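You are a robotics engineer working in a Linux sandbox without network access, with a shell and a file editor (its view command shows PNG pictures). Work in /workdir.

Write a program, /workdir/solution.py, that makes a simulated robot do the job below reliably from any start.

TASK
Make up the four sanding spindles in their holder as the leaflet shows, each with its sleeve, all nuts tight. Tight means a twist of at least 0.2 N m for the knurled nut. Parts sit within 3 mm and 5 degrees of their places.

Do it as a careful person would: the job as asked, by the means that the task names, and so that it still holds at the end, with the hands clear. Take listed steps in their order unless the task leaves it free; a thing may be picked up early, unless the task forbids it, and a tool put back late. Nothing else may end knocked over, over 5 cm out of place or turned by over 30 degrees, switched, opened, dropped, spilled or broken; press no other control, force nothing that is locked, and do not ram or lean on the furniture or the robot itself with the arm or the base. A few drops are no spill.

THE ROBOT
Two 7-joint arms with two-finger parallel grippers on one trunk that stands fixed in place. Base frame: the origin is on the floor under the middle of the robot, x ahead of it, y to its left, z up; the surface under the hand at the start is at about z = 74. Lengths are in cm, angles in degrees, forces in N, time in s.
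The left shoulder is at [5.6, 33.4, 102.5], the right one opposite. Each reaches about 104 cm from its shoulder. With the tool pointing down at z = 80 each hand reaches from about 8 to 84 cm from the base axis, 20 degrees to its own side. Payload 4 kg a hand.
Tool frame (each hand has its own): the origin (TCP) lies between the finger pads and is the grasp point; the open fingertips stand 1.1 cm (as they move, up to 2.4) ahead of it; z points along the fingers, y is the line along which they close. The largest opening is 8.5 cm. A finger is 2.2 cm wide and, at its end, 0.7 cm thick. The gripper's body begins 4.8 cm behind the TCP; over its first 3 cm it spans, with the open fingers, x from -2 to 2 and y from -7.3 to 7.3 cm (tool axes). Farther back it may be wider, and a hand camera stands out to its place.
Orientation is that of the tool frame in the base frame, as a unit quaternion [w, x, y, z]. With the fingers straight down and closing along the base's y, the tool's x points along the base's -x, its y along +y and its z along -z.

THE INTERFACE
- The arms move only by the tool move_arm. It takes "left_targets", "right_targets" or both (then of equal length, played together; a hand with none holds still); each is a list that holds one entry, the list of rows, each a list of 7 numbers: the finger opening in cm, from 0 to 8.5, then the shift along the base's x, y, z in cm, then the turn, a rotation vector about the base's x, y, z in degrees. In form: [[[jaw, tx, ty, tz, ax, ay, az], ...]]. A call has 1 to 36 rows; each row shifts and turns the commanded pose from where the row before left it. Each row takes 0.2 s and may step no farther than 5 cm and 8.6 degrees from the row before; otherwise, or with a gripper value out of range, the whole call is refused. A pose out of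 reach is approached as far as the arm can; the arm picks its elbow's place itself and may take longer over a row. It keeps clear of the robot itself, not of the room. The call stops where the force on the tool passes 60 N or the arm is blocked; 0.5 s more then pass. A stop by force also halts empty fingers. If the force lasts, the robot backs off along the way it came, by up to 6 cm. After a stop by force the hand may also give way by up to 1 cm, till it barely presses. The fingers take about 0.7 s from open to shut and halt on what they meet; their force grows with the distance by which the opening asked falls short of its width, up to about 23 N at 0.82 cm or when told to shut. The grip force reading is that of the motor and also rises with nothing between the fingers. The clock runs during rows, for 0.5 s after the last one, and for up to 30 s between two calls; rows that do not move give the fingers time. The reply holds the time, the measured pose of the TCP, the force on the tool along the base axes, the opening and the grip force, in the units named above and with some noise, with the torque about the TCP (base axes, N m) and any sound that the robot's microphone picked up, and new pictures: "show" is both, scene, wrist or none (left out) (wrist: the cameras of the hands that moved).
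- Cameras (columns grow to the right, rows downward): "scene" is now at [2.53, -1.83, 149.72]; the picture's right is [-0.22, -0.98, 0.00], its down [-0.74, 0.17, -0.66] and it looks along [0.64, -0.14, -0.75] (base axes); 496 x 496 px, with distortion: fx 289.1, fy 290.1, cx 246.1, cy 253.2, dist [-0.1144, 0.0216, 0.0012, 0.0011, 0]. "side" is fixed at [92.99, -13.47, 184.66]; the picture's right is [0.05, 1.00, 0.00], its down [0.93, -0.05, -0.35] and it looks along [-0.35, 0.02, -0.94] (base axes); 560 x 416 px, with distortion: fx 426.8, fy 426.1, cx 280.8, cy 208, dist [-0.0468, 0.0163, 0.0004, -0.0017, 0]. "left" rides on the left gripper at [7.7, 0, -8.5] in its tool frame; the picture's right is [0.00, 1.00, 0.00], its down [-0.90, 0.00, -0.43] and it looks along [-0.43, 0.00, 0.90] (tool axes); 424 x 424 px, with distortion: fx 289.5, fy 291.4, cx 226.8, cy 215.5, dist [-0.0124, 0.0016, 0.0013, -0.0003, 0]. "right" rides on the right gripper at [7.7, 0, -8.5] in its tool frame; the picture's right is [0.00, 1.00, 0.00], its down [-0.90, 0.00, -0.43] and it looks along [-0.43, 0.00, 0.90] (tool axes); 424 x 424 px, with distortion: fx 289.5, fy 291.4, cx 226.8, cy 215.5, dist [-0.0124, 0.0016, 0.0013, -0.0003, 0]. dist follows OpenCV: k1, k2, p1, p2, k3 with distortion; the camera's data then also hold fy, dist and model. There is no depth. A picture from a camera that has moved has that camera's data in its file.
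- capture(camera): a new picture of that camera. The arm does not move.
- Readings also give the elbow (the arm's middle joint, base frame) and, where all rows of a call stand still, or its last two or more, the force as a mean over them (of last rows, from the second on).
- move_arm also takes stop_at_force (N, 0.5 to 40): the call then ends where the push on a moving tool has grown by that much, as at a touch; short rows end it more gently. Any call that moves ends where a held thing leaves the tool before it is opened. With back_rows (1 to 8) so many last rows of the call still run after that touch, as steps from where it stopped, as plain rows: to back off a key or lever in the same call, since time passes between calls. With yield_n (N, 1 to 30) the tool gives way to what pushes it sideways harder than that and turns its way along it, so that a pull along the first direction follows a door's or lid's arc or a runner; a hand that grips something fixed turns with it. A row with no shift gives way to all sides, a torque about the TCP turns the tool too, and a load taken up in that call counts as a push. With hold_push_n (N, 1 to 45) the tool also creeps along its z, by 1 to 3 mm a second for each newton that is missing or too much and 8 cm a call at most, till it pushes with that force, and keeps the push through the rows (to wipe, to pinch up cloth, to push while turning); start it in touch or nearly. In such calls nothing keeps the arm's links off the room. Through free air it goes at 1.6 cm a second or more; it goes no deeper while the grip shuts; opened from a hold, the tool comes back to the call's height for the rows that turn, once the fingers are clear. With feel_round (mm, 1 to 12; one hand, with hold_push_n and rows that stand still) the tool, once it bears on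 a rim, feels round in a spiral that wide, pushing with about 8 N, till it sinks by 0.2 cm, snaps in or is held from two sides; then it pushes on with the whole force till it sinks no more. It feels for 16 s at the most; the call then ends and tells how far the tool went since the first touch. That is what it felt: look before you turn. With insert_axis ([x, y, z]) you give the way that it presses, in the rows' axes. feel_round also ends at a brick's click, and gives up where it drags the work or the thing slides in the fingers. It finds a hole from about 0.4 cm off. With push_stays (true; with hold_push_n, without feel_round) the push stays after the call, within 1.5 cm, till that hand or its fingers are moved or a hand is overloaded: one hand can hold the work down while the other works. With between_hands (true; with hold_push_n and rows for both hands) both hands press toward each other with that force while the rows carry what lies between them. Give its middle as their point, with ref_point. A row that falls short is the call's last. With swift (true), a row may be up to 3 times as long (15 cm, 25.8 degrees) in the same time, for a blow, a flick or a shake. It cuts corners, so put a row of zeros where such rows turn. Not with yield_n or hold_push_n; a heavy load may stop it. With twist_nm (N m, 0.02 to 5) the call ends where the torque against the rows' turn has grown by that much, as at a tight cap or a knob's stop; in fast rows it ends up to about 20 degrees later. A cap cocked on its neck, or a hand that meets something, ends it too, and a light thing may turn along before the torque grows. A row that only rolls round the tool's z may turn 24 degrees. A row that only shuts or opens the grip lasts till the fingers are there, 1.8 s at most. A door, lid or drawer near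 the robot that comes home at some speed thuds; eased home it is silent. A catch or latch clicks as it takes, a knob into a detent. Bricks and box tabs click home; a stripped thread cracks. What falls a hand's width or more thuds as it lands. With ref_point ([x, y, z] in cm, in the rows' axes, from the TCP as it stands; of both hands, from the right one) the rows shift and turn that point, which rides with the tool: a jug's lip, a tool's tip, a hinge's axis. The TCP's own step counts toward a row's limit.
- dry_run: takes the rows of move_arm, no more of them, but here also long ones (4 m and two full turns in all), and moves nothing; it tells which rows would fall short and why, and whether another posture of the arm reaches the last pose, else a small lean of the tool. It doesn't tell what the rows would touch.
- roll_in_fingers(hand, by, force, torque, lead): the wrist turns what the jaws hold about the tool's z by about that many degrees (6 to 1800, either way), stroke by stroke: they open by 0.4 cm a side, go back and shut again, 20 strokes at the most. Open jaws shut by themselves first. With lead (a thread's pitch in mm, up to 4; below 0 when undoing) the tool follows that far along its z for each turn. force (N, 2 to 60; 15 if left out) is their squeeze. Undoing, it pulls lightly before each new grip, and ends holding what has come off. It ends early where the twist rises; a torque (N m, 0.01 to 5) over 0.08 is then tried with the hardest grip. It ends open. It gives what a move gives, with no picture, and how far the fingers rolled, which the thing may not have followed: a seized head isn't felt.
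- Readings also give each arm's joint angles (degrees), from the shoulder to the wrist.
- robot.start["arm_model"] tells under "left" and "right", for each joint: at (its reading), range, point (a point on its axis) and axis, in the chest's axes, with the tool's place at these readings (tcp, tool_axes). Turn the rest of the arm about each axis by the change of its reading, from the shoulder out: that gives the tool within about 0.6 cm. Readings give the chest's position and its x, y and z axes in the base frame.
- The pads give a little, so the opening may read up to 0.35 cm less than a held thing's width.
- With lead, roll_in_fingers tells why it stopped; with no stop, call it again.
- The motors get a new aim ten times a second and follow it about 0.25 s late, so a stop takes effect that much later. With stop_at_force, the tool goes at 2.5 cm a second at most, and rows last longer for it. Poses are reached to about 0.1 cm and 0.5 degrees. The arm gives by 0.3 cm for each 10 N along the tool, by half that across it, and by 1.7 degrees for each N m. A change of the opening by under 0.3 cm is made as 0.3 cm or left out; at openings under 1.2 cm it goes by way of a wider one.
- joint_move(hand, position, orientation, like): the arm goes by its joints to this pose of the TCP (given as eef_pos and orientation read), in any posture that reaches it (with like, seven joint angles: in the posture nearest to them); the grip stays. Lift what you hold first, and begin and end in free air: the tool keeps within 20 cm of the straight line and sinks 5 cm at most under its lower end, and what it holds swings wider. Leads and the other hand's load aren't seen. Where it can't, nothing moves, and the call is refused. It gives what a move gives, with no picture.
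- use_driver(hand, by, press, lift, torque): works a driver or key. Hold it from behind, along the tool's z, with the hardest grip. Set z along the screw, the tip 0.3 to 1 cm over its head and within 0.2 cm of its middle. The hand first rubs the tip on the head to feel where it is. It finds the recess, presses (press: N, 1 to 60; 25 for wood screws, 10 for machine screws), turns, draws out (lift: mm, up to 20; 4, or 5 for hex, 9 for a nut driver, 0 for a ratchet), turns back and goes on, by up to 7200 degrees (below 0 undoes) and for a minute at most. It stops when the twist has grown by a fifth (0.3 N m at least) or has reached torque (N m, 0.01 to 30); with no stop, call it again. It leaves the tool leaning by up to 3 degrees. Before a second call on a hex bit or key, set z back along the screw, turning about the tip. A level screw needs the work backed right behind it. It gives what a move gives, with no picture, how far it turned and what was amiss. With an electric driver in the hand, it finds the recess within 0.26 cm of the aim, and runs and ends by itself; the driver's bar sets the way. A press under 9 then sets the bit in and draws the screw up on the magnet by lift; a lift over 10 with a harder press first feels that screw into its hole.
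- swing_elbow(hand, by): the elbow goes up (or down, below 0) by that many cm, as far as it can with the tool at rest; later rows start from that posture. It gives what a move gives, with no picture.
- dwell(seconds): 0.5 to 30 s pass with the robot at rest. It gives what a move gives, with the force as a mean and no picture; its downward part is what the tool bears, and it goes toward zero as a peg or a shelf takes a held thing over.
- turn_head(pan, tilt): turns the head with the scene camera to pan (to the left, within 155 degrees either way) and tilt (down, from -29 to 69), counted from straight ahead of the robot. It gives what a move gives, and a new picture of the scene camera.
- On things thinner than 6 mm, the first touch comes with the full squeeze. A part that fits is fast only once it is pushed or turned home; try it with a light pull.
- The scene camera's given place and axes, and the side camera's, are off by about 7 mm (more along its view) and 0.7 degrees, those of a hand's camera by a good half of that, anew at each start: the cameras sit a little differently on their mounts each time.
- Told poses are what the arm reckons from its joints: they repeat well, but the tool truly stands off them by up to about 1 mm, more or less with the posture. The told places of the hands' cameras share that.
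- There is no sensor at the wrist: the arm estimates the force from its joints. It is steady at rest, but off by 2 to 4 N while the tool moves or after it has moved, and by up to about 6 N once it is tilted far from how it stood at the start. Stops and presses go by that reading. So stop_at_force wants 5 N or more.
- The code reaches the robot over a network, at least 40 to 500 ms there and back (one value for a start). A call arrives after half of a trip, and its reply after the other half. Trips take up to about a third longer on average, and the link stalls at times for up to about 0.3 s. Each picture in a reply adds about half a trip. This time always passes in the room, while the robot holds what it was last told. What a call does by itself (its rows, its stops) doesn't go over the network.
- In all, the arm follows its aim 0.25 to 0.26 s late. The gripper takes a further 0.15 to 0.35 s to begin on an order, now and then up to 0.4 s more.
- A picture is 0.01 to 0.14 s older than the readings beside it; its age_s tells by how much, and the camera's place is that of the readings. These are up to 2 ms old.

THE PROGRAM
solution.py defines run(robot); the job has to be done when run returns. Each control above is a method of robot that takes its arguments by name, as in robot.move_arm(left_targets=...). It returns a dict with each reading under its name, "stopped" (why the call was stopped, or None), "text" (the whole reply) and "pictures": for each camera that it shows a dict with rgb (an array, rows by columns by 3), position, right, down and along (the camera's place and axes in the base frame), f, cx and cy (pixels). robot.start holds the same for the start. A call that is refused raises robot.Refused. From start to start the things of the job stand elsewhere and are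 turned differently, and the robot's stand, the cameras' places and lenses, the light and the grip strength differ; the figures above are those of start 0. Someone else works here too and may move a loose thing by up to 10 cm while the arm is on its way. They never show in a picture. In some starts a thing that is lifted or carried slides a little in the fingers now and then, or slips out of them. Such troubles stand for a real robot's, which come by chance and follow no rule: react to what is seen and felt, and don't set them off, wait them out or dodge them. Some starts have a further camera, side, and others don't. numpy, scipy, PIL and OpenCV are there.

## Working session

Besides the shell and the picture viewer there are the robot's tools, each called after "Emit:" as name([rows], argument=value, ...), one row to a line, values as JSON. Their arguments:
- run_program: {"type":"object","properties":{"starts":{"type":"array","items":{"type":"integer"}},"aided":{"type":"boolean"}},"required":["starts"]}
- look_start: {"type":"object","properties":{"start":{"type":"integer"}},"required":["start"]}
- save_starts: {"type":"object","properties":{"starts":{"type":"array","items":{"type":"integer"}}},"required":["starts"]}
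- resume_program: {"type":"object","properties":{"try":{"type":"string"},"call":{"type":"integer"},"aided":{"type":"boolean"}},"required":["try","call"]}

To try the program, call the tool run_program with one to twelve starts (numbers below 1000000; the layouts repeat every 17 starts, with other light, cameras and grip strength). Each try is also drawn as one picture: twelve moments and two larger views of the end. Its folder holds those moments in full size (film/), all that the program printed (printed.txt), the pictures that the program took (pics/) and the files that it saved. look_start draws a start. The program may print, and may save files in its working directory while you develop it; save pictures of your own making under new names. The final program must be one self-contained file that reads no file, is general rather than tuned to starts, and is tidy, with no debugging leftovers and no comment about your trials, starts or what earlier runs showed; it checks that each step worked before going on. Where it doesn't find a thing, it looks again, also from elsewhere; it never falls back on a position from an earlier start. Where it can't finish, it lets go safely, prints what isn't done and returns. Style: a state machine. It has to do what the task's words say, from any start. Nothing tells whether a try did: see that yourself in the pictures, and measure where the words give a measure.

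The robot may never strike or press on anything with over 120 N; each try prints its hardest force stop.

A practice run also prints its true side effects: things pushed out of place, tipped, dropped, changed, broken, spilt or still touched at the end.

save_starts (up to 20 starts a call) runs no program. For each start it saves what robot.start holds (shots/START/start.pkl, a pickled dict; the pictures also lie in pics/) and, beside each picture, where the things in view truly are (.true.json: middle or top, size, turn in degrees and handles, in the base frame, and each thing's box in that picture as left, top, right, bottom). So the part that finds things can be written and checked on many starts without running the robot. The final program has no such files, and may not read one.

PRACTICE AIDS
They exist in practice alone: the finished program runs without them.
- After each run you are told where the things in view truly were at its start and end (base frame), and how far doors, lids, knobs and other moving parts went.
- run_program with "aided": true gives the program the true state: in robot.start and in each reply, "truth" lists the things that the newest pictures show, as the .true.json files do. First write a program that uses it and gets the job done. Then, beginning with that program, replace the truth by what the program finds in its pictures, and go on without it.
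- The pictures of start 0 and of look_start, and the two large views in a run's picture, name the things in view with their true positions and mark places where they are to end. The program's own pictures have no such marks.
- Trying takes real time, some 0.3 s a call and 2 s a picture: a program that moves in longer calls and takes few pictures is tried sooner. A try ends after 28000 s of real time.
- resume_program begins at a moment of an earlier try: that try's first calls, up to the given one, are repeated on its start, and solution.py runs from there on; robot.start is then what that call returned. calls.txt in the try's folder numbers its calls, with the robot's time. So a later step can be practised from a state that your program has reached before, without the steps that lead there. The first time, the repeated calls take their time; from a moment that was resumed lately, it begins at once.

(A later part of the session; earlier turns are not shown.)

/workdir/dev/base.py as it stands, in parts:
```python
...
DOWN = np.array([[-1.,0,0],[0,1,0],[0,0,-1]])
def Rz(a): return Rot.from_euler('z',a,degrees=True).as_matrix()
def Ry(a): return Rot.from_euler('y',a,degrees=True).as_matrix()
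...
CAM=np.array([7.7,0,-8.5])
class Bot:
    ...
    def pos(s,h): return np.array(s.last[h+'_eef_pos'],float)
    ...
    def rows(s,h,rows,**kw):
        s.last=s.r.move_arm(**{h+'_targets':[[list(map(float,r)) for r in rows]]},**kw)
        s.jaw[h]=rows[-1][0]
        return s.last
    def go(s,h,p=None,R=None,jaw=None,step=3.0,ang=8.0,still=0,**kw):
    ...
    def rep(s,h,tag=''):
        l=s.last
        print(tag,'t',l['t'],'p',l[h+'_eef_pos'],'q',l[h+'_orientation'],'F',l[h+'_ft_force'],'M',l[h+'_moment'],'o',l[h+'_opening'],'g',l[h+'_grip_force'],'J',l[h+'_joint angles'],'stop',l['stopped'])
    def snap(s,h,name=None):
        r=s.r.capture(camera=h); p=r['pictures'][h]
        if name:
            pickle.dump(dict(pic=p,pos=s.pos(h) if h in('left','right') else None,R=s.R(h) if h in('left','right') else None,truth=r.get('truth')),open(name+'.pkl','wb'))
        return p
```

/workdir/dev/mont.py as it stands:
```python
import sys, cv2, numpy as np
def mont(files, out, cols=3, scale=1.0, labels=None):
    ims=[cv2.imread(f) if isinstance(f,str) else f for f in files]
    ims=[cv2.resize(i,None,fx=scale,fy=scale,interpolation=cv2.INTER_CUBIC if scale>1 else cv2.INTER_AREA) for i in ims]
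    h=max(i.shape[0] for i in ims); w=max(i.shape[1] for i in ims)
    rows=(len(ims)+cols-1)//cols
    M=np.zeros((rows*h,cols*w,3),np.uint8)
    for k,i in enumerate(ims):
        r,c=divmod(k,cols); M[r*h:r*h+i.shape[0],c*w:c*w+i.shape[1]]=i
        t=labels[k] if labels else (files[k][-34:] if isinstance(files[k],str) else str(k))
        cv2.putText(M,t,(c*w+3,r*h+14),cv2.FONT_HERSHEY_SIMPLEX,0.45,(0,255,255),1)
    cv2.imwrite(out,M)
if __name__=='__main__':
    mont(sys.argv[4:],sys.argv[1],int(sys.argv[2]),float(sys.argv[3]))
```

View /workdir/dev/m.png

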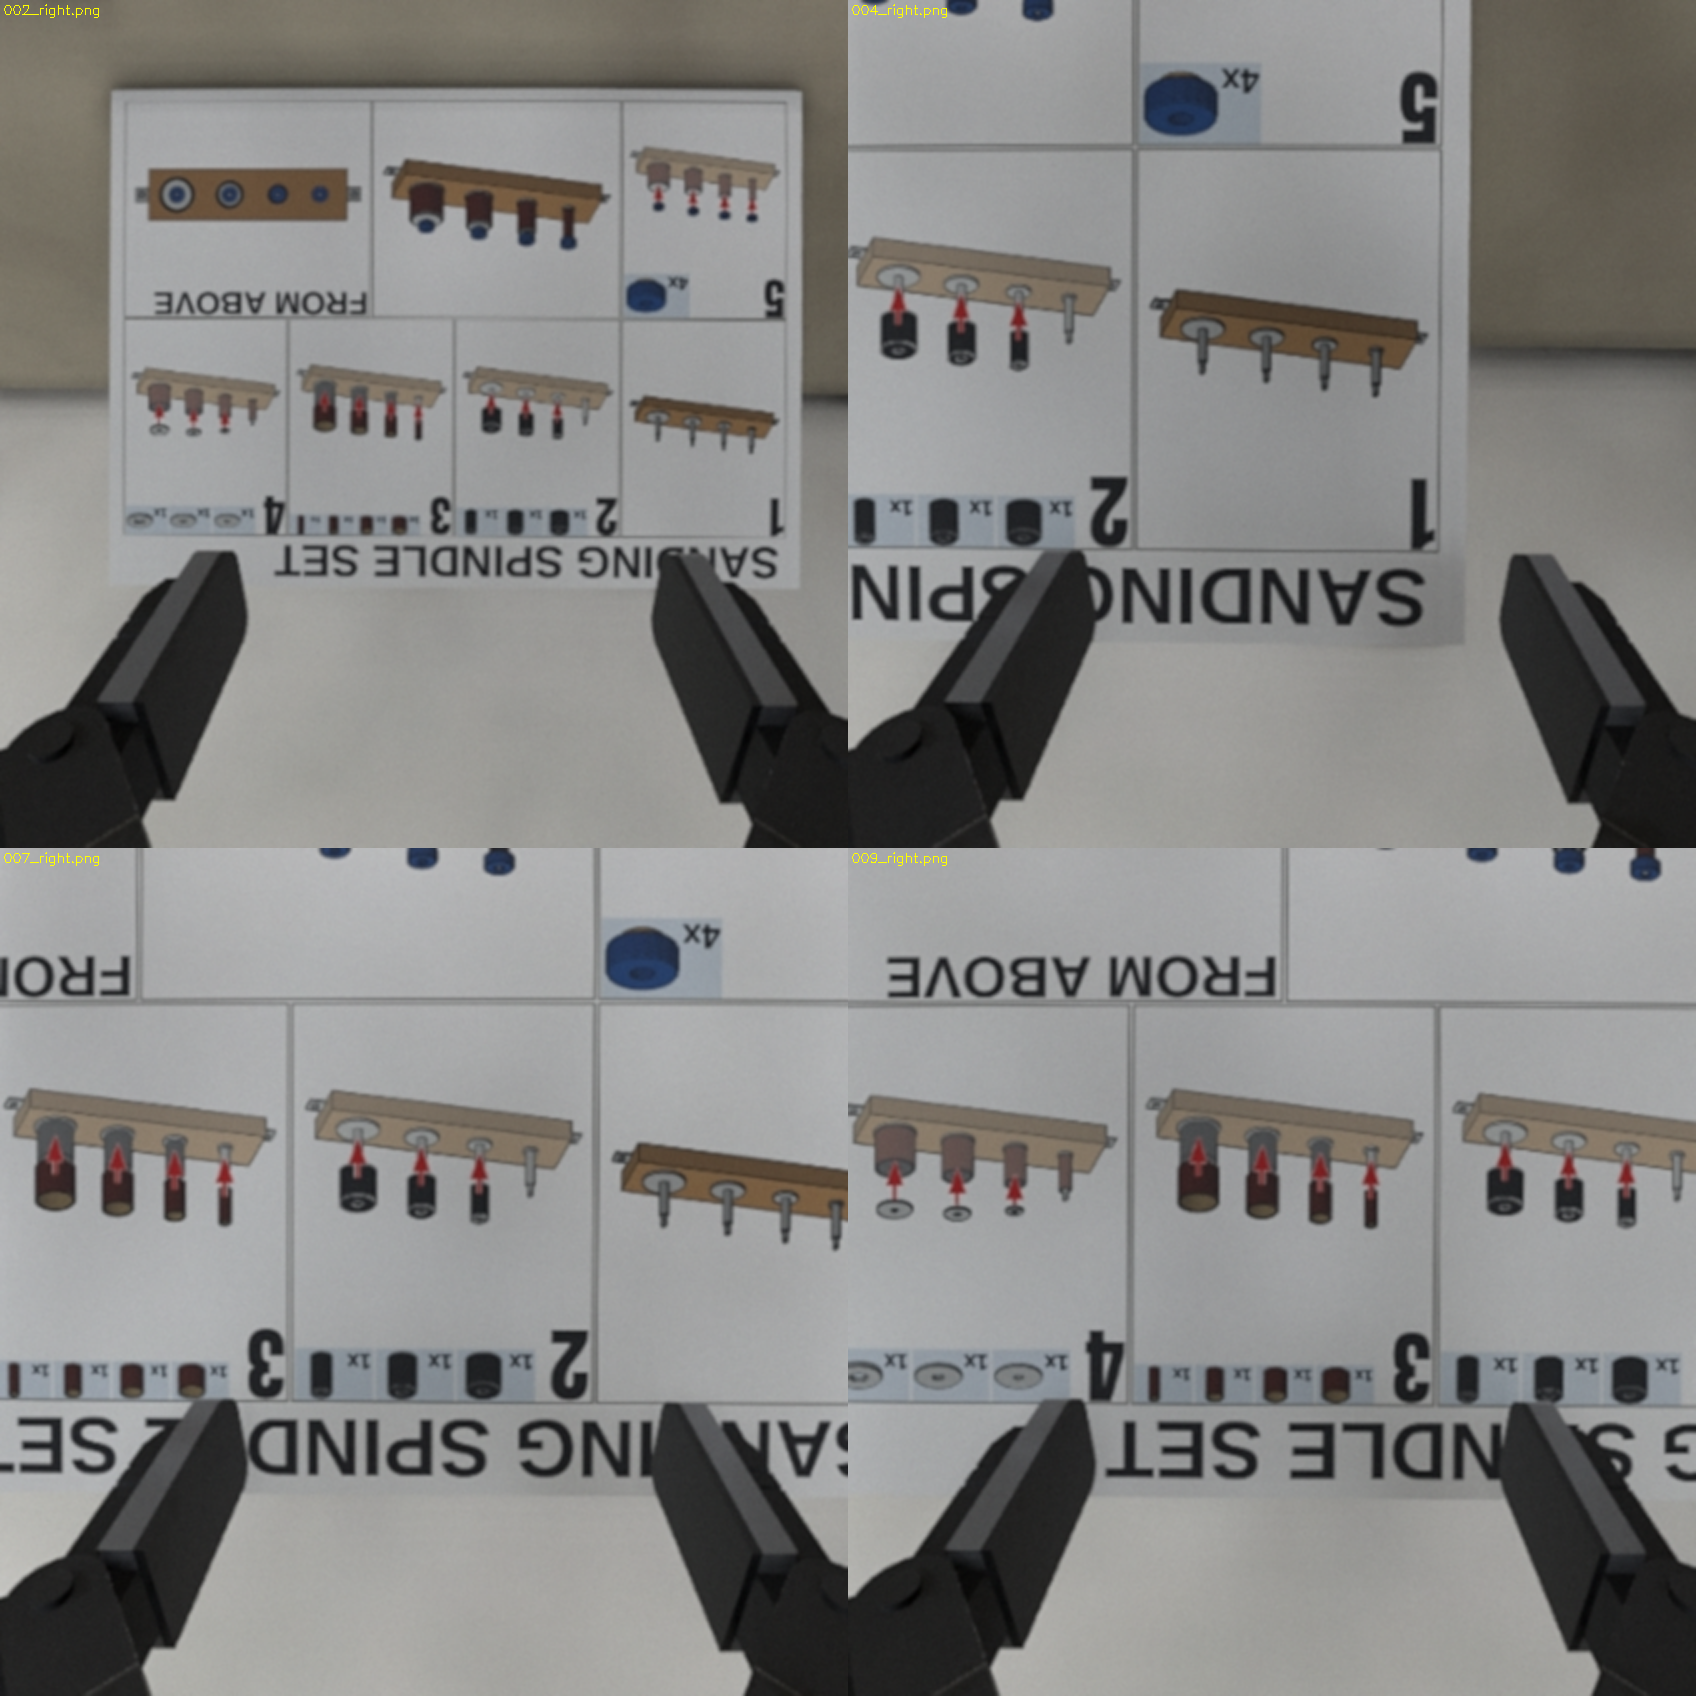

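```bash
cd /workdir/runs/002_start9/pics; python3 ../../../dev/mont.py /workdir/dev/m.png 3 1.4 022_right.png 024_right.png 027_right.png 031_left.png 033_left.png 036_left.png; python3 - <<'EOF'
import cv2
a=cv2.imread('016_right.png')[::-1,::-1][130:400]; b=cv2.imread('027_right.png')[::-1,::-1]
cv2.imwrite('/workdir/dev/m2.png',cv2.resize(a,None,fx=2.5,fy=2.5,interpolation=cv2.INTER_CUBIC))
EOF
```

```text
(no output)
```

View /workdir/dev/m.png

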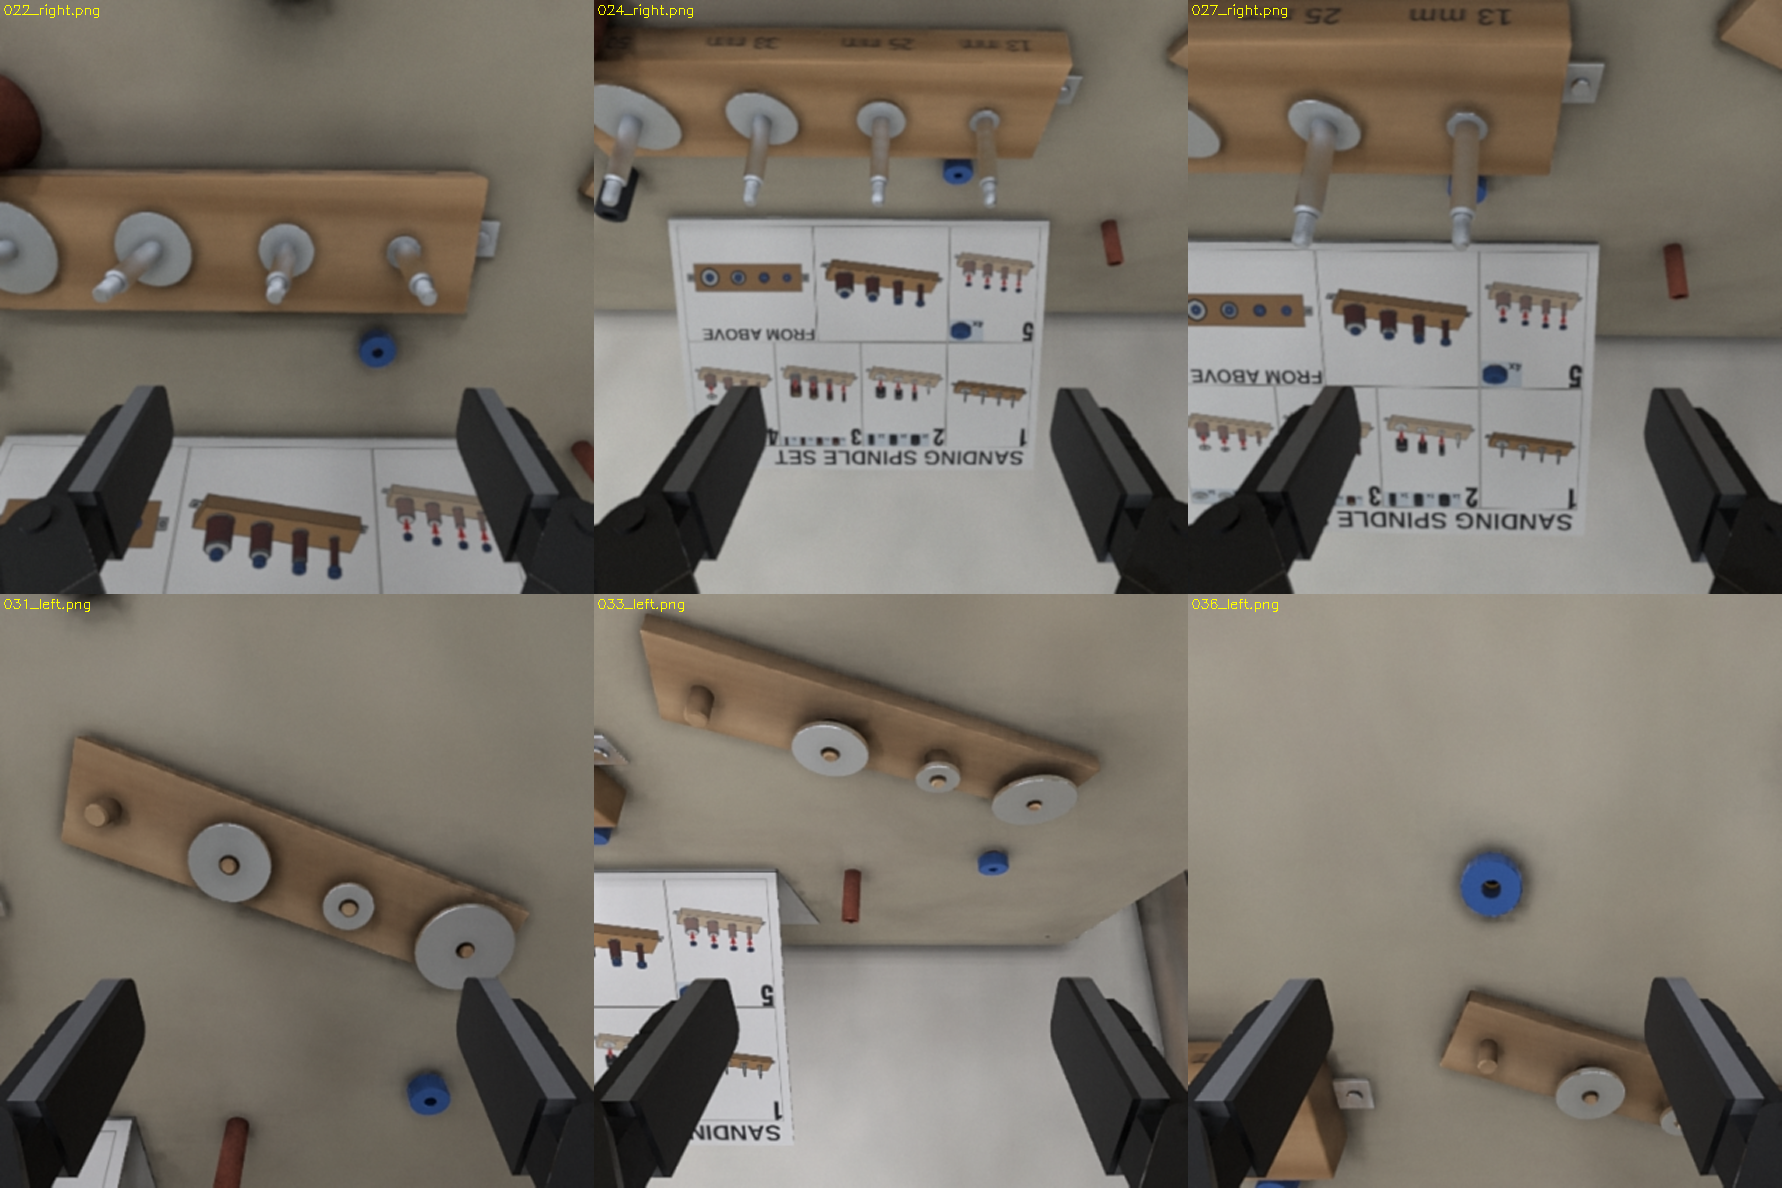

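View /workdir/dev/m2.png

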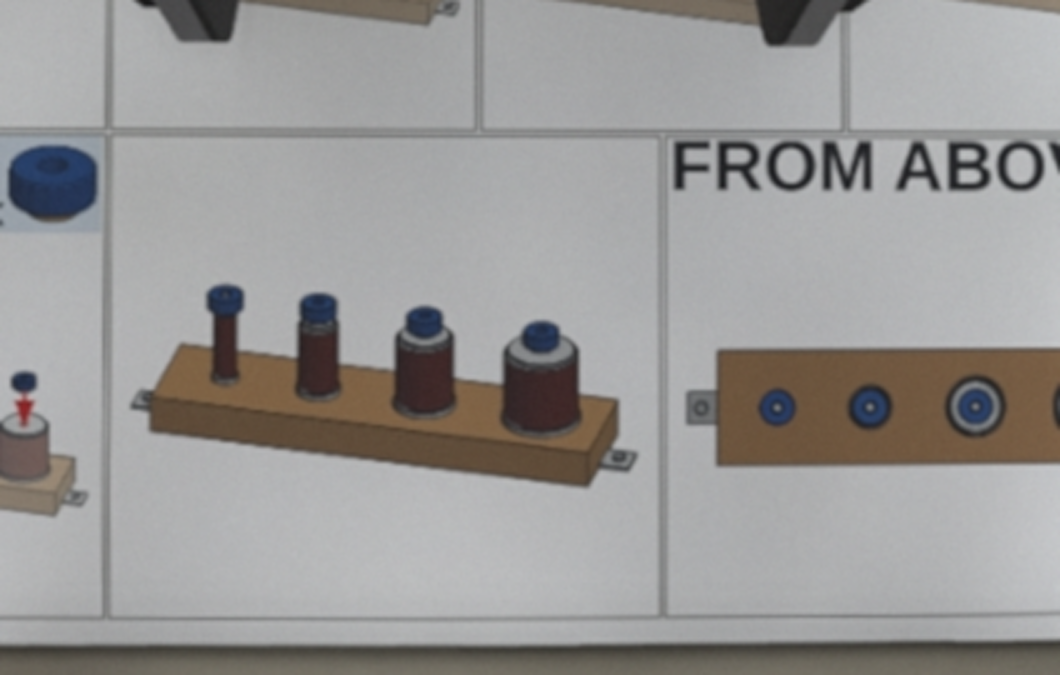

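```bash
cd /workdir; cat > dev/e2.py <<'EOF'
def run(robot):
    b=Bot(robot)
    def camto(c,R): return np.array(c)-R@CAM
    h='left'
    b.go(h,[35,30,105])
    h='right'
    # finger pictures
    b.go(h,[38,-35,100])
    for j in [8.5,7,5.5,4,2.5,1.3,0]:
        b.rows(h,[[j,0,0,0,0,0,0]]); b.rep(h); b.snap(h,f'fing{j}')
    b.rows(h,[[8.5,0,0,0,0,0,0]])
    # how rows add up
    for k in range(4):
        b.rows(h,[[8.5,0,0,0,0,0,0]]*2); b.rep(h,'zero')
    for k in range(4):
        b.rows(h,[[8.5,0.05,0,0,0,0,0]]); b.rep(h,'x+.05')
    for k in range(4):
        b.rows(h,[[8.5,0,-0.02,0,0,0,0]]); b.rep(h,'y-.02')
    for k in range(2):
        b.rows(h,[[8.5,0,0,0,0.2,0,0]]); b.rep(h,'rx.2')
    i=0
    for yaw in [0,-60,-120,-180,-240,-290]:
        R=Rz(yaw)@DOWN
        for p in ([56,-22,96],[56,-30,102]):
            b.go(h,p,R,still=1); b.rep(h); b.snap(h,f'c{i:02d}'); i+=1
    for yaw in [-200,-100,0]:
        b.go(h,[50,-25,102],Rz(yaw)@DOWN)
    for t,c in [(-45,[40,-14,92]),(-45,[40,-22,92]),(-45,[40,-30,92]),(-45,[40,-38,92]),(-25,[46,-14,98]),(-25,[46,-26,98]),(-25,[46,-38,98])]:
        R=Ry(t)@DOWN
        b.go(h,camto(c,R),R,still=1);b.rep(h);  b.snap(h,f'c{i:02d}'); i+=1
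    b.go(h,[50,-25,102],DOWN)
    for tgt in ([75,-63,77],[85,-65,77],[66,15,77]):
        r=robot.dry_run(right_targets=[[[8.5,*(np.array(tgt)-b.pos(h)),0,0,0]]]); print({k:v for k,v in r.items() if k!='truth'})
EOF
cat dev/base.py dev/e2.py > solution.py
```

```text
(no output)
```

Emit:
run_program(starts=[9])

```text
start 9: the program ran to its end; ended at 77 s after 76 calls; force stops 0; side effects: none; picture: runs/003_start9/film.png
truly, at the start (base frame, cm): thin sanding sleeve middle [76.2, 0.6, 76.5], turned 128.0 degrees; small sanding sleeve middle [36.9, -67.8, 76.5], turned 74.0 degrees; small rubber drum middle [67.1, -48.3, 76.5], turned 144.0 degrees; small washer middle [57.4, 7.9, 76.3], turned -112.0 degrees; medium sanding sleeve middle [75.4, -63.5, 76.5], turned 162.0 degrees; medium rubber drum middle [51.9, -57.9, 76.5], turned -42.0 degrees; medium washer middle [55.3, 2.5, 76.3], turned -112.0 degrees; large sanding sleeve middle [50.8, -41.6, 76.5], turned 9.0 degrees; large rubber drum middle [42.3, -23.6, 76.5], turned 60.0 degrees; large washer middle [59.8, 13.7, 76.3], turned -112.0 degrees; knurled nut middle [72.0, 13.7, 74.7], turned 110.0 degrees; knurled nut middle [43.5, -2.6, 74.7], turned -115.0 degrees; knurled nut middle [65.9, -17.8, 74.7], turned 4.0 degrees; knurled nut middle [39.0, 11.8, 74.7], turned 111.0 degrees; washer stand middle [56.6, 5.8, 75.4], turned -112.0 degrees; leaflet middle [84.7, -27.5, 87.3], turned -90.0 degrees
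truly, at the end (base frame, cm): thin sanding sleeve middle [76.2, 0.6, 76.5], turned 128.0 degrees; small sanding sleeve middle [36.9, -67.8, 76.5], turned 74.0 degrees; small rubber drum middle [67.1, -48.3, 76.5], turned 144.0 degrees; small washer middle [57.4, 7.9, 76.3], turned -112.0 degrees; medium sanding sleeve middle [75.4, -63.5, 76.5], turned 162.0 degrees; medium rubber drum middle [51.9, -57.9, 76.5], turned -42.0 degrees; medium washer middle [55.3, 2.5, 76.3], turned -112.0 degrees; large sanding sleeve middle [50.8, -41.6, 76.5], turned 9.0 degrees; large rubber drum middle [42.3, -23.6, 76.5], turned 60.0 degrees; large washer middle [59.8, 13.7, 76.3], turned -112.0 degrees; knurled nut middle [72.0, 13.7, 74.7], turned 110.0 degrees; knurled nut middle [43.5, -2.6, 74.7], turned -115.0 degrees; knurled nut middle [65.9, -17.8, 74.7], turned 4.0 degrees; knurled nut middle [39.0, 11.8, 74.7], turned 111.0 degrees; leaflet middle [84.7, -27.5, 87.3], turned -90.0 degrees; washer stand middle [56.6, 5.8, 75.4], turned -112.0 degrees
4, 0.002, 0.923, -0.001] F [0.7, 0.8, -1.8] M [-0.08, 0.19, -0.2] o 8.52 g 0.1 J [-9.8, 26.4, -45.0, 136.9, 119.4, 41.8, 43.4] stop None
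 t 65.6 p [51.46, -30.03, 91.49] q [0.384, -0.002, 0.923, 0.001] F [-0.3, 1.0, -1.8] M [0.0, -0.04, -0.38] o 8.52 g 0.0 J [-29.0, 24.3, -45.7, 140.7, 137.8, 33.4, 40.1] stop None
 t 67.0 p [51.5, -37.96, 91.39] q [0.381, 0.0, 0.925, 0.001] F [-0.1, 0.2, -0.6] M [0.07, 0.15, -0.12] o 8.52 g 0.0 J [-50.0, 25.7, -48.7, 139.7, 154.9, 24.9, 39.6] stop None
 t 70.7 p [56.46, -14.03, 93.51] q [0.218, 0.0, 0.976, -0.002] F [-0.3, 0.2, -0.8] M [0.21, 0.13, 0.06] o 8.52 g 0.1 J [1.0, 29.2, -37.4, 103.0, 49.8, 41.0, 113.2] stop None
 t 72.3 p [56.64, -25.98, 93.62] q [0.215, 0.001, 0.977, 0.001] F [-0.2, 0.0, -0.8] M [0.0, 0.32, -0.06] o 8.52 g 0.1 J [-20.1, 25.8, -41.7, 109.3, 44.8, 33.6, 130.6] stop None
 t 74.2 p [56.62, -38.01, 93.55] q [0.215, 0.001, 0.977, 0.001] F [0.5, 0.2, -0.1] M [0.04, 0.35, 0.02] o 8.52 g 0.0 J [-42.7, 27.7, -48.4, 109.8, 40.0, 30.9, 151.0] stop None
{'stopped': None, 'text': 'right hand would fall short: row 1 (row 1: joint 7 at its end (1 is at the shoulder); short by 10.0 cm and 0.0 degrees; no clear posture reaches the last pose from here; it does with the tool turned by [0.0, -15.0, 0.0] degrees about the base axes)', 'right hand would fall short': 'row 1 (row 1: joint 7 at its end (1 is at the shoulder); short by 10.0 cm and 0.0 degrees; no clear posture reaches the last pose from here; it does with the tool turned by [0.0, -15.0, 0.0] degrees about the base axes)', 'pictures': {}}
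{'stopped': None, 'text': 'right hand would fall short: row 1 (row 1: joint 7 at its end (1 is at the shoulder); short by 20.6 cm and 0.0 degrees; no clear posture reaches the last pose from here)', 'right hand would fall short': 'row 1 (row 1: joint 7 at its end (1 is at the shoulder); short by 20.6 cm and 0.0 degrees; no clear posture reaches the last pose from here)', 'pictures': {}}
{'stopped': None, 'text': 'right hand would fall short: row 1 (row 1: joint 4 at its end (1 is at the shoulder); short by 4.7 cm and 0.0 degrees; no clear posture reaches the last pose from here; it does with the tool turned by [30.0, 0.0, 0.0] degrees about the base axes)', 'right hand would fall short': 'row 1 (row 1: joint 4 at its end (1 is at the shoulder); short by 4.7 cm and 0.0 degrees; no clear posture reaches the last pose from here; it does with the tool turned by [30.0, 0.0, 0.0] degrees about the base axes)', 'pictures': {}}
```

```bash
cd /workdir; ls runs; cut -c1-260 runs/003*/printed.txt | head -24
```

```text
002_start9
003_start9
 t 4.7 p [38.01, -35.01, 99.99] q [0.0, 0.0, 1.0, 0.001] F [-0.5, 0.2, 0.2] M [0.21, 0.02, -0.17] o 8.52 g 0.1 J [-66.8, 24.9, -85.2, 108.8, 26.2, 71.0, 153.0] stop None
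 t 6.0 p [38.01, -35.01, 99.99] q [0.0, 0.0, 1.0, 0.001] F [-0.3, 0.2, 0.1] M [0.21, 0.05, -0.17] o 7.03 g 0.1 J [-66.8, 24.9, -85.2, 108.8, 26.2, 71.0, 153.0] stop None
 t 7.3 p [38.01, -35.01, 99.99] q [0.0, 0.0, 1.0, 0.001] F [-0.5, 0.3, 0.1] M [0.2, 0.02, -0.17] o 5.52 g 0.1 J [-66.8, 24.9, -85.2, 108.8, 26.2, 71.0, 153.0] stop None
 t 8.5 p [38.01, -35.01, 99.99] q [0.0, 0.0, 1.0, 0.001] F [-0.5, 0.1, 0.1] M [0.22, 0.03, -0.18] o 4.04 g 0.1 J [-66.8, 24.9, -85.2, 108.8, 26.2, 71.0, 153.0] stop None
 t 9.8 p [38.01, -35.01, 99.99] q [0.0, 0.0, 1.0, 0.001] F [-0.4, 0.0, 0.0] M [0.23, 0.04, -0.17] o 2.52 g 0.2 J [-66.8, 24.9, -85.2, 108.8, 26.2, 71.0, 153.0] stop None
 t 11.1 p [38.01, -35.01, 99.99] q [0.0, 0.0, 1.0, 0.001] F [-0.5, 0.3, 0.1] M [0.18, 0.02, -0.17] o 1.32 g 0.0 J [-66.8, 24.9, -85.2, 108.8, 26.2, 71.0, 153.0] stop None
 t 12.3 p [38.01, -35.01, 99.99] q [0.0, 0.0, 1.0, 0.001] F [-0.5, 0.2, 0.2] M [0.2, 0.03, -0.17] o 0.0 g 24.9 J [-66.8, 24.9, -85.2, 108.8, 26.2, 71.0, 153.0] stop None
zero t 15.2 p [38.01, -35.01, 99.99] q [0.0, 0.0, 1.0, 0.001] F [-0.4, 0.3, 0.0] M [0.19, 0.04, -0.16] o 8.52 g 0.0 J [-66.8, 24.9, -85.2, 108.8, 26.2, 71.0, 153.0] stop None
zero t 16.2 p [38.01, -35.01, 99.99] q [0.0, 0.0, 1.0, 0.001] F [-0.5, 0.2, 0.0] M [0.2, 0.03, -0.17] o 8.52 g 0.0 J [-66.8, 24.9, -85.2, 108.8, 26.2, 71.0, 153.0] stop None
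zero t 17.1 p [38.01, -35.01, 99.99] q [0.0, 0.0, 1.0, 0.001] F [-0.6, 0.1, 0.1] M [0.2, 0.02, -0.17] o 8.52 g 0.0 J [-66.8, 24.9, -85.2, 108.8, 26.2, 71.0, 153.0] stop None
zero t 18.1 p [38.01, -35.01, 99.99] q [0.0, 0.0, 1.0, 0.001] F [-0.5, 0.1, 0.1] M [0.21, 0.03, -0.17] o 8.52 g 0.0 J [-66.8, 24.9, -85.2, 108.8, 26.2, 71.0, 153.0] stop None
x+.05 t 18.9 p [38.01, -35.01, 99.99] q [0.0, 0.0, 1.0, 0.001] F [-0.5, 0.1, 0.1] M [0.21, 0.02, -0.17] o 8.52 g 0.1 J [-66.8, 24.9, -85.2, 108.8, 26.2, 71.0, 153.0] stop None
x+.05 t 19.6 p [38.1, -35.05, 99.99] q [0.0, 0.0, 1.0, 0.001] F [-0.7, 0.2, 0.3] M [0.14, -0.05, -0.07] o 8.52 g 0.2 J [-66.6, 25.0, -85.0, 108.6, 26.3, 71.0, 153.0] stop None
x+.05 t 20.4 p [38.09, -35.05, 99.98] q [0.0, 0.0, 1.0, 0.001] F [-0.7, 0.0, 0.3] M [0.16, -0.05, -0.08] o 8.52 g 0.1 J [-66.6, 25.0, -85.0, 108.6, 26.3, 71.0, 153.0] stop None
x+.05 t 21.1 p [38.26, -34.99, 100.0] q [0.0, 0.0, 1.0, 0.001] F [-0.9, 0.3, -0.1] M [0.11, 0.06, -0.07] o 8.52 g 0.2 J [-66.1, 25.1, -84.7, 108.4, 26.4, 71.1, 152.8] stop None
y-.02 t 21.9 p [38.25, -34.99, 99.99] q [0.0, 0.0, 1.0, 0.001] F [-1.0, 0.4, -0.1] M [0.1, 0.03, -0.07] o 8.52 g 0.1 J [-66.1, 25.1, -84.7, 108.5, 26.4, 71.1, 152.8] stop None
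y-.02 t 22.7 p [38.25, -34.99, 100.0] q [0.0, 0.0, 1.0, 0.001] F [-0.9, 0.4, 0.0] M [0.11, 0.06, -0.06] o 8.52 g 0.1 J [-66.1, 25.1, -84.7, 108.4, 26.4, 71.1, 152.8] stop None
y-.02 t 23.4 p [38.16, -35.1, 99.99] q [0.0, 0.0, 1.0, 0.001] F [-0.8, 0.4, -0.1] M [0.12, 0.1, -0.08] o 8.52 g 0.0 J [-66.4, 25.1, -84.9, 108.5, 26.4, 71.1, 153.0] stop None
y-.02 t 24.2 p [38.17, -35.09, 100.0] q [0.0, 0.0, 1.0, 0.001] F [-0.8, 0.4, -0.2] M [0.14, 0.1, -0.09] o 8.52 g 0.0 J [-66.4, 25.1, -84.9, 108.5, 26.4, 71.1, 153.0] stop None
rx.2 t 25.0 p [38.17, -35.09, 100.0] q [0.0, 0.0, 1.0, 0.001] F [-0.8, 0.5, -0.1] M [0.12, 0.1, -0.09] o 8.52 g 0.1 J [-66.4, 25.1, -84.9, 108.5, 26.4, 71.1, 153.0] stop None
rx.2 t 25.7 p [38.17, -35.09, 100.0] q [0.0, 0.0, 1.0, 0.001] F [-0.8, 0.3, -0.1] M [0.13, 0.11, -0.08] o 8.52 g 0.1 J [-66.4, 25.1, -84.9, 108.5, 26.4, 71.1, 153.0] stop None
 t 28.1 p [56.02, -21.96, 95.96] q [-0.001, 0.001, 1.0, 0.005] F [-0.1, 0.1, -1.1] M [0.2, 0.09, 0.04] o 8.52 g 0.1 J [-18.9, 44.9, -60.9, 78.5, 38.5, 78.4, 138.2] stop None
 t 29.8 p [55.95, -30.01, 102.09] q [0.0, 0.002, 1.0, 0.001] F [0.0, 1.0, 0.4] M [-0.14, 0.18, -0.12] o 8.52 g 0.1 J [-28.5, 40.7, -63.5, 73.7, 35.7, 86.2, 149.0] stop None
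 t 32.2 p [56.06, -22.0, 95.99] q [-0.001, 0.496, 0.868, -0.004] F [0.6, 0.8, -0.2] M [0.03, 0.06, 0.04] o 8.52 g 0.0 J [-12.9, 39.6, -46.5, 78.2, 28.8, 74.6, 85.8] stop None
```

```bash
cd /workdir/runs/003_start9; ls pics | grep right.png | tr '\n' ' '; python3 - <<'EOF'
import sys,pickle,cv2,numpy as np
sys.path.insert(0,'/workdir/dev')
from mont import mont
ims=[pickle.load(open(f'{n}.pkl','rb'))['pic']['rgb'][:,:,::-1] for n in ['fing8.5','fing5.5','fing2.5','fing0','c00','c02','c04','c06','c08','c10','c13','c17']]
mont(ims,'/workdir/dev/m.png',4,1)
p=pickle.load(open('c00.pkl','rb')); print({k:v for k,v in p['pic'].items() if k!='rgb'},p['pos'],p['R'])
EOF
sed -n 22,36p printed.txt | cut -c1-200
```

```text
000_right.png 004_right.png 007_right.png 009_right.png 011_right.png 013_right.png 016_right.png 018_right.png 038_right.png 040_right.png 042_right.png 045_right.png 047_right.png 049_right.png 052_right.png 054_right.png 056_right.png 059_right.png 061_right.png 063_right.png 070_right.png 072_right.png 075_right.png 077_right.png 080_right.png 082_right.png 084_right.png {'position': array([ 48.44, -22.01, 104.48]), 'right': array([5.00e-04, 1.00e+00, 1.05e-02]), 'down': array([ 0.9029, -0.005 ,  0.4298]), 'along': array([ 0.4298,  0.0093, -0.9029]), 'f': 289.5, 'cx': 226.8, 'cy': 215.5, 'fy': 291.4, 'dist': array([-0.0124,  0.0016,  0.0013, -0.0003,  0.    ]), 'model': 'radial', 'age_s': 0.017} [ 56.02 -21.96  95.96] [[-0.999996    0.00200995 -0.00198995]
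 [ 0.00198995  0.999948    0.01000173]
 [ 0.00200995  0.00999773 -0.999948  ]]
 t 28.1 p [56.02, -21.96, 95.96] q [-0.001, 0.001, 1.0, 0.005] F [-0.1, 0.1, -1.1] M [0.2, 0.09, 0.04] o 8.52 g 0.1 J [-18.9, 44.9, -60.9, 78.5, 38.5, 78.4, 138.2] stop None
 t 29.8 p [55.95, -30.01, 102.09] q [0.0, 0.002, 1.0, 0.001] F [0.0, 1.0, 0.4] M [-0.14, 0.18, -0.12] o 8.52 g 0.1 J [-28.5, 40.7, -63.5, 73.7, 35.7, 86.2, 149.0] stop None
 t 32.2 p [56.06, -22.0, 95.99] q [-0.001, 0.496, 0.868, -0.004] F [0.6, 0.8, -0.2] M [0.03, 0.06, 0.04] o 8.52 g 0.0 J [-12.9, 39.6, -46.5, 78.2, 28.8, 74.6, 85.8] stop None
 t 33.9 p [55.98, -30.01, 101.98] q [0.0, 0.502, 0.865, 0.002] F [-0.3, 0.5, 0.0] M [0.06, 0.23, -0.08] o 8.52 g 0.1 J [-23.2, 35.1, -48.4, 74.2, 25.6, 81.5, 96.4] stop None
 t 36.4 p [55.97, -21.99, 95.97] q [-0.001, 0.866, 0.501, 0.0] F [-0.4, -0.7, 0.6] M [0.18, -0.14, -0.25] o 8.52 g 0.0 J [-6.6, 35.5, -32.8, 79.1, 19.3, 71.1, 32.5] stop None
 t 38.0 p [56.05, -30.07, 102.02] q [-0.001, 0.865, 0.502, 0.0] F [-0.4, 0.8, -0.3] M [-0.15, 0.04, -0.21] o 8.52 g 0.1 J [-16.0, 31.4, -33.4, 74.1, 16.8, 79.4, 43.6] stop None
 t 40.5 p [55.96, -21.95, 96.03] q [0.002, 1.0, -0.002, -0.002] F [-0.7, -0.9, -0.2] M [0.37, -0.03, -0.18] o 8.52 g 0.0 J [1.9, 32.9, -17.6, 79.3, 10.2, 69.7, -20.7] stop None
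 t 42.2 p [55.99, -30.03, 101.95] q [0.0, 1.0, -0.001, 0.0] F [-0.3, 0.7, -1.2] M [0.13, 0.1, -0.13] o 8.52 g 0.1 J [-8.1, 29.0, -19.2, 74.7, 9.4, 77.9, -10.9] stop None
 t 44.6 p [55.93, -21.97, 96.1] q [0.002, 0.867, -0.498, 0.0] F [-0.3, -0.1, 0.8] M [0.31, 0.03, 0.07] o 8.52 g 0.0 J [9.5, 31.6, -4.8, 79.7, 2.8, 69.0, -74.4] stop None
 t 46.3 p [56.08, -30.04, 101.97] q [-0.003, 0.866, -0.501, 0.0] F [0.0, 0.4, -0.2] M [0.24, 0.17, -0.19] o 8.52 g 0.1 J [0.8, 27.6, -3.6, 75.2, 1.4, 77.1, -64.5] stop None
 t 48.6 p [56.01, -21.95, 96.0] q [-0.002, -0.571, 0.821, -0.001] F [0.5, 0.2, -0.4] M [0.11, 0.02, 0.03] o 8.52 g 0.0 J [15.8, 31.4, 5.7, 79.9, -3.1, 68.9, -120.1] stop None
 t 50.3 p [56.01, -30.02, 102.0] q [0.0, -0.576, 0.817, 0.0] F [0.1, -0.2, 0.1] M [0.22, 0.34, -0.15] o 8.52 g 0.1 J [7.7, 27.4, 7.2, 75.3, -3.3, 77.5, -110.2] stop None
 t 62.6 p [51.42, -13.96, 91.44] q [0.38, 0.002, 0.925, 0.001] F [0.0, 0.3, -2.0] M [0.22, 0.03, -0.09] o 8.52 g 0.1 J [4.4, 30.5, -45.9, 129.3, 105.5, 49.3, 47.9] stop None
 t 64.1 p [51.43, -22.04, 91.44] q [0.384, 0.002, 0.923, -0.001] F [0.7, 0.8, -1.8] M [-0.08, 0.19, -0.2] o 8.52 g 0.1 J [-9.8, 26.4, -45.0, 136.9, 119.4, 41.8, 43.4] stop None
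 t 65.6 p [51.46, -30.03, 91.49] q [0.384, -0.002, 0.923, 0.001] F [-0.3, 1.0, -1.8] M [0.0, -0.04, -0.38] o 8.52 g 0.0 J [-29.0, 24.3, -45.7, 140.7, 137.8, 33.4, 40.1] stop None
```

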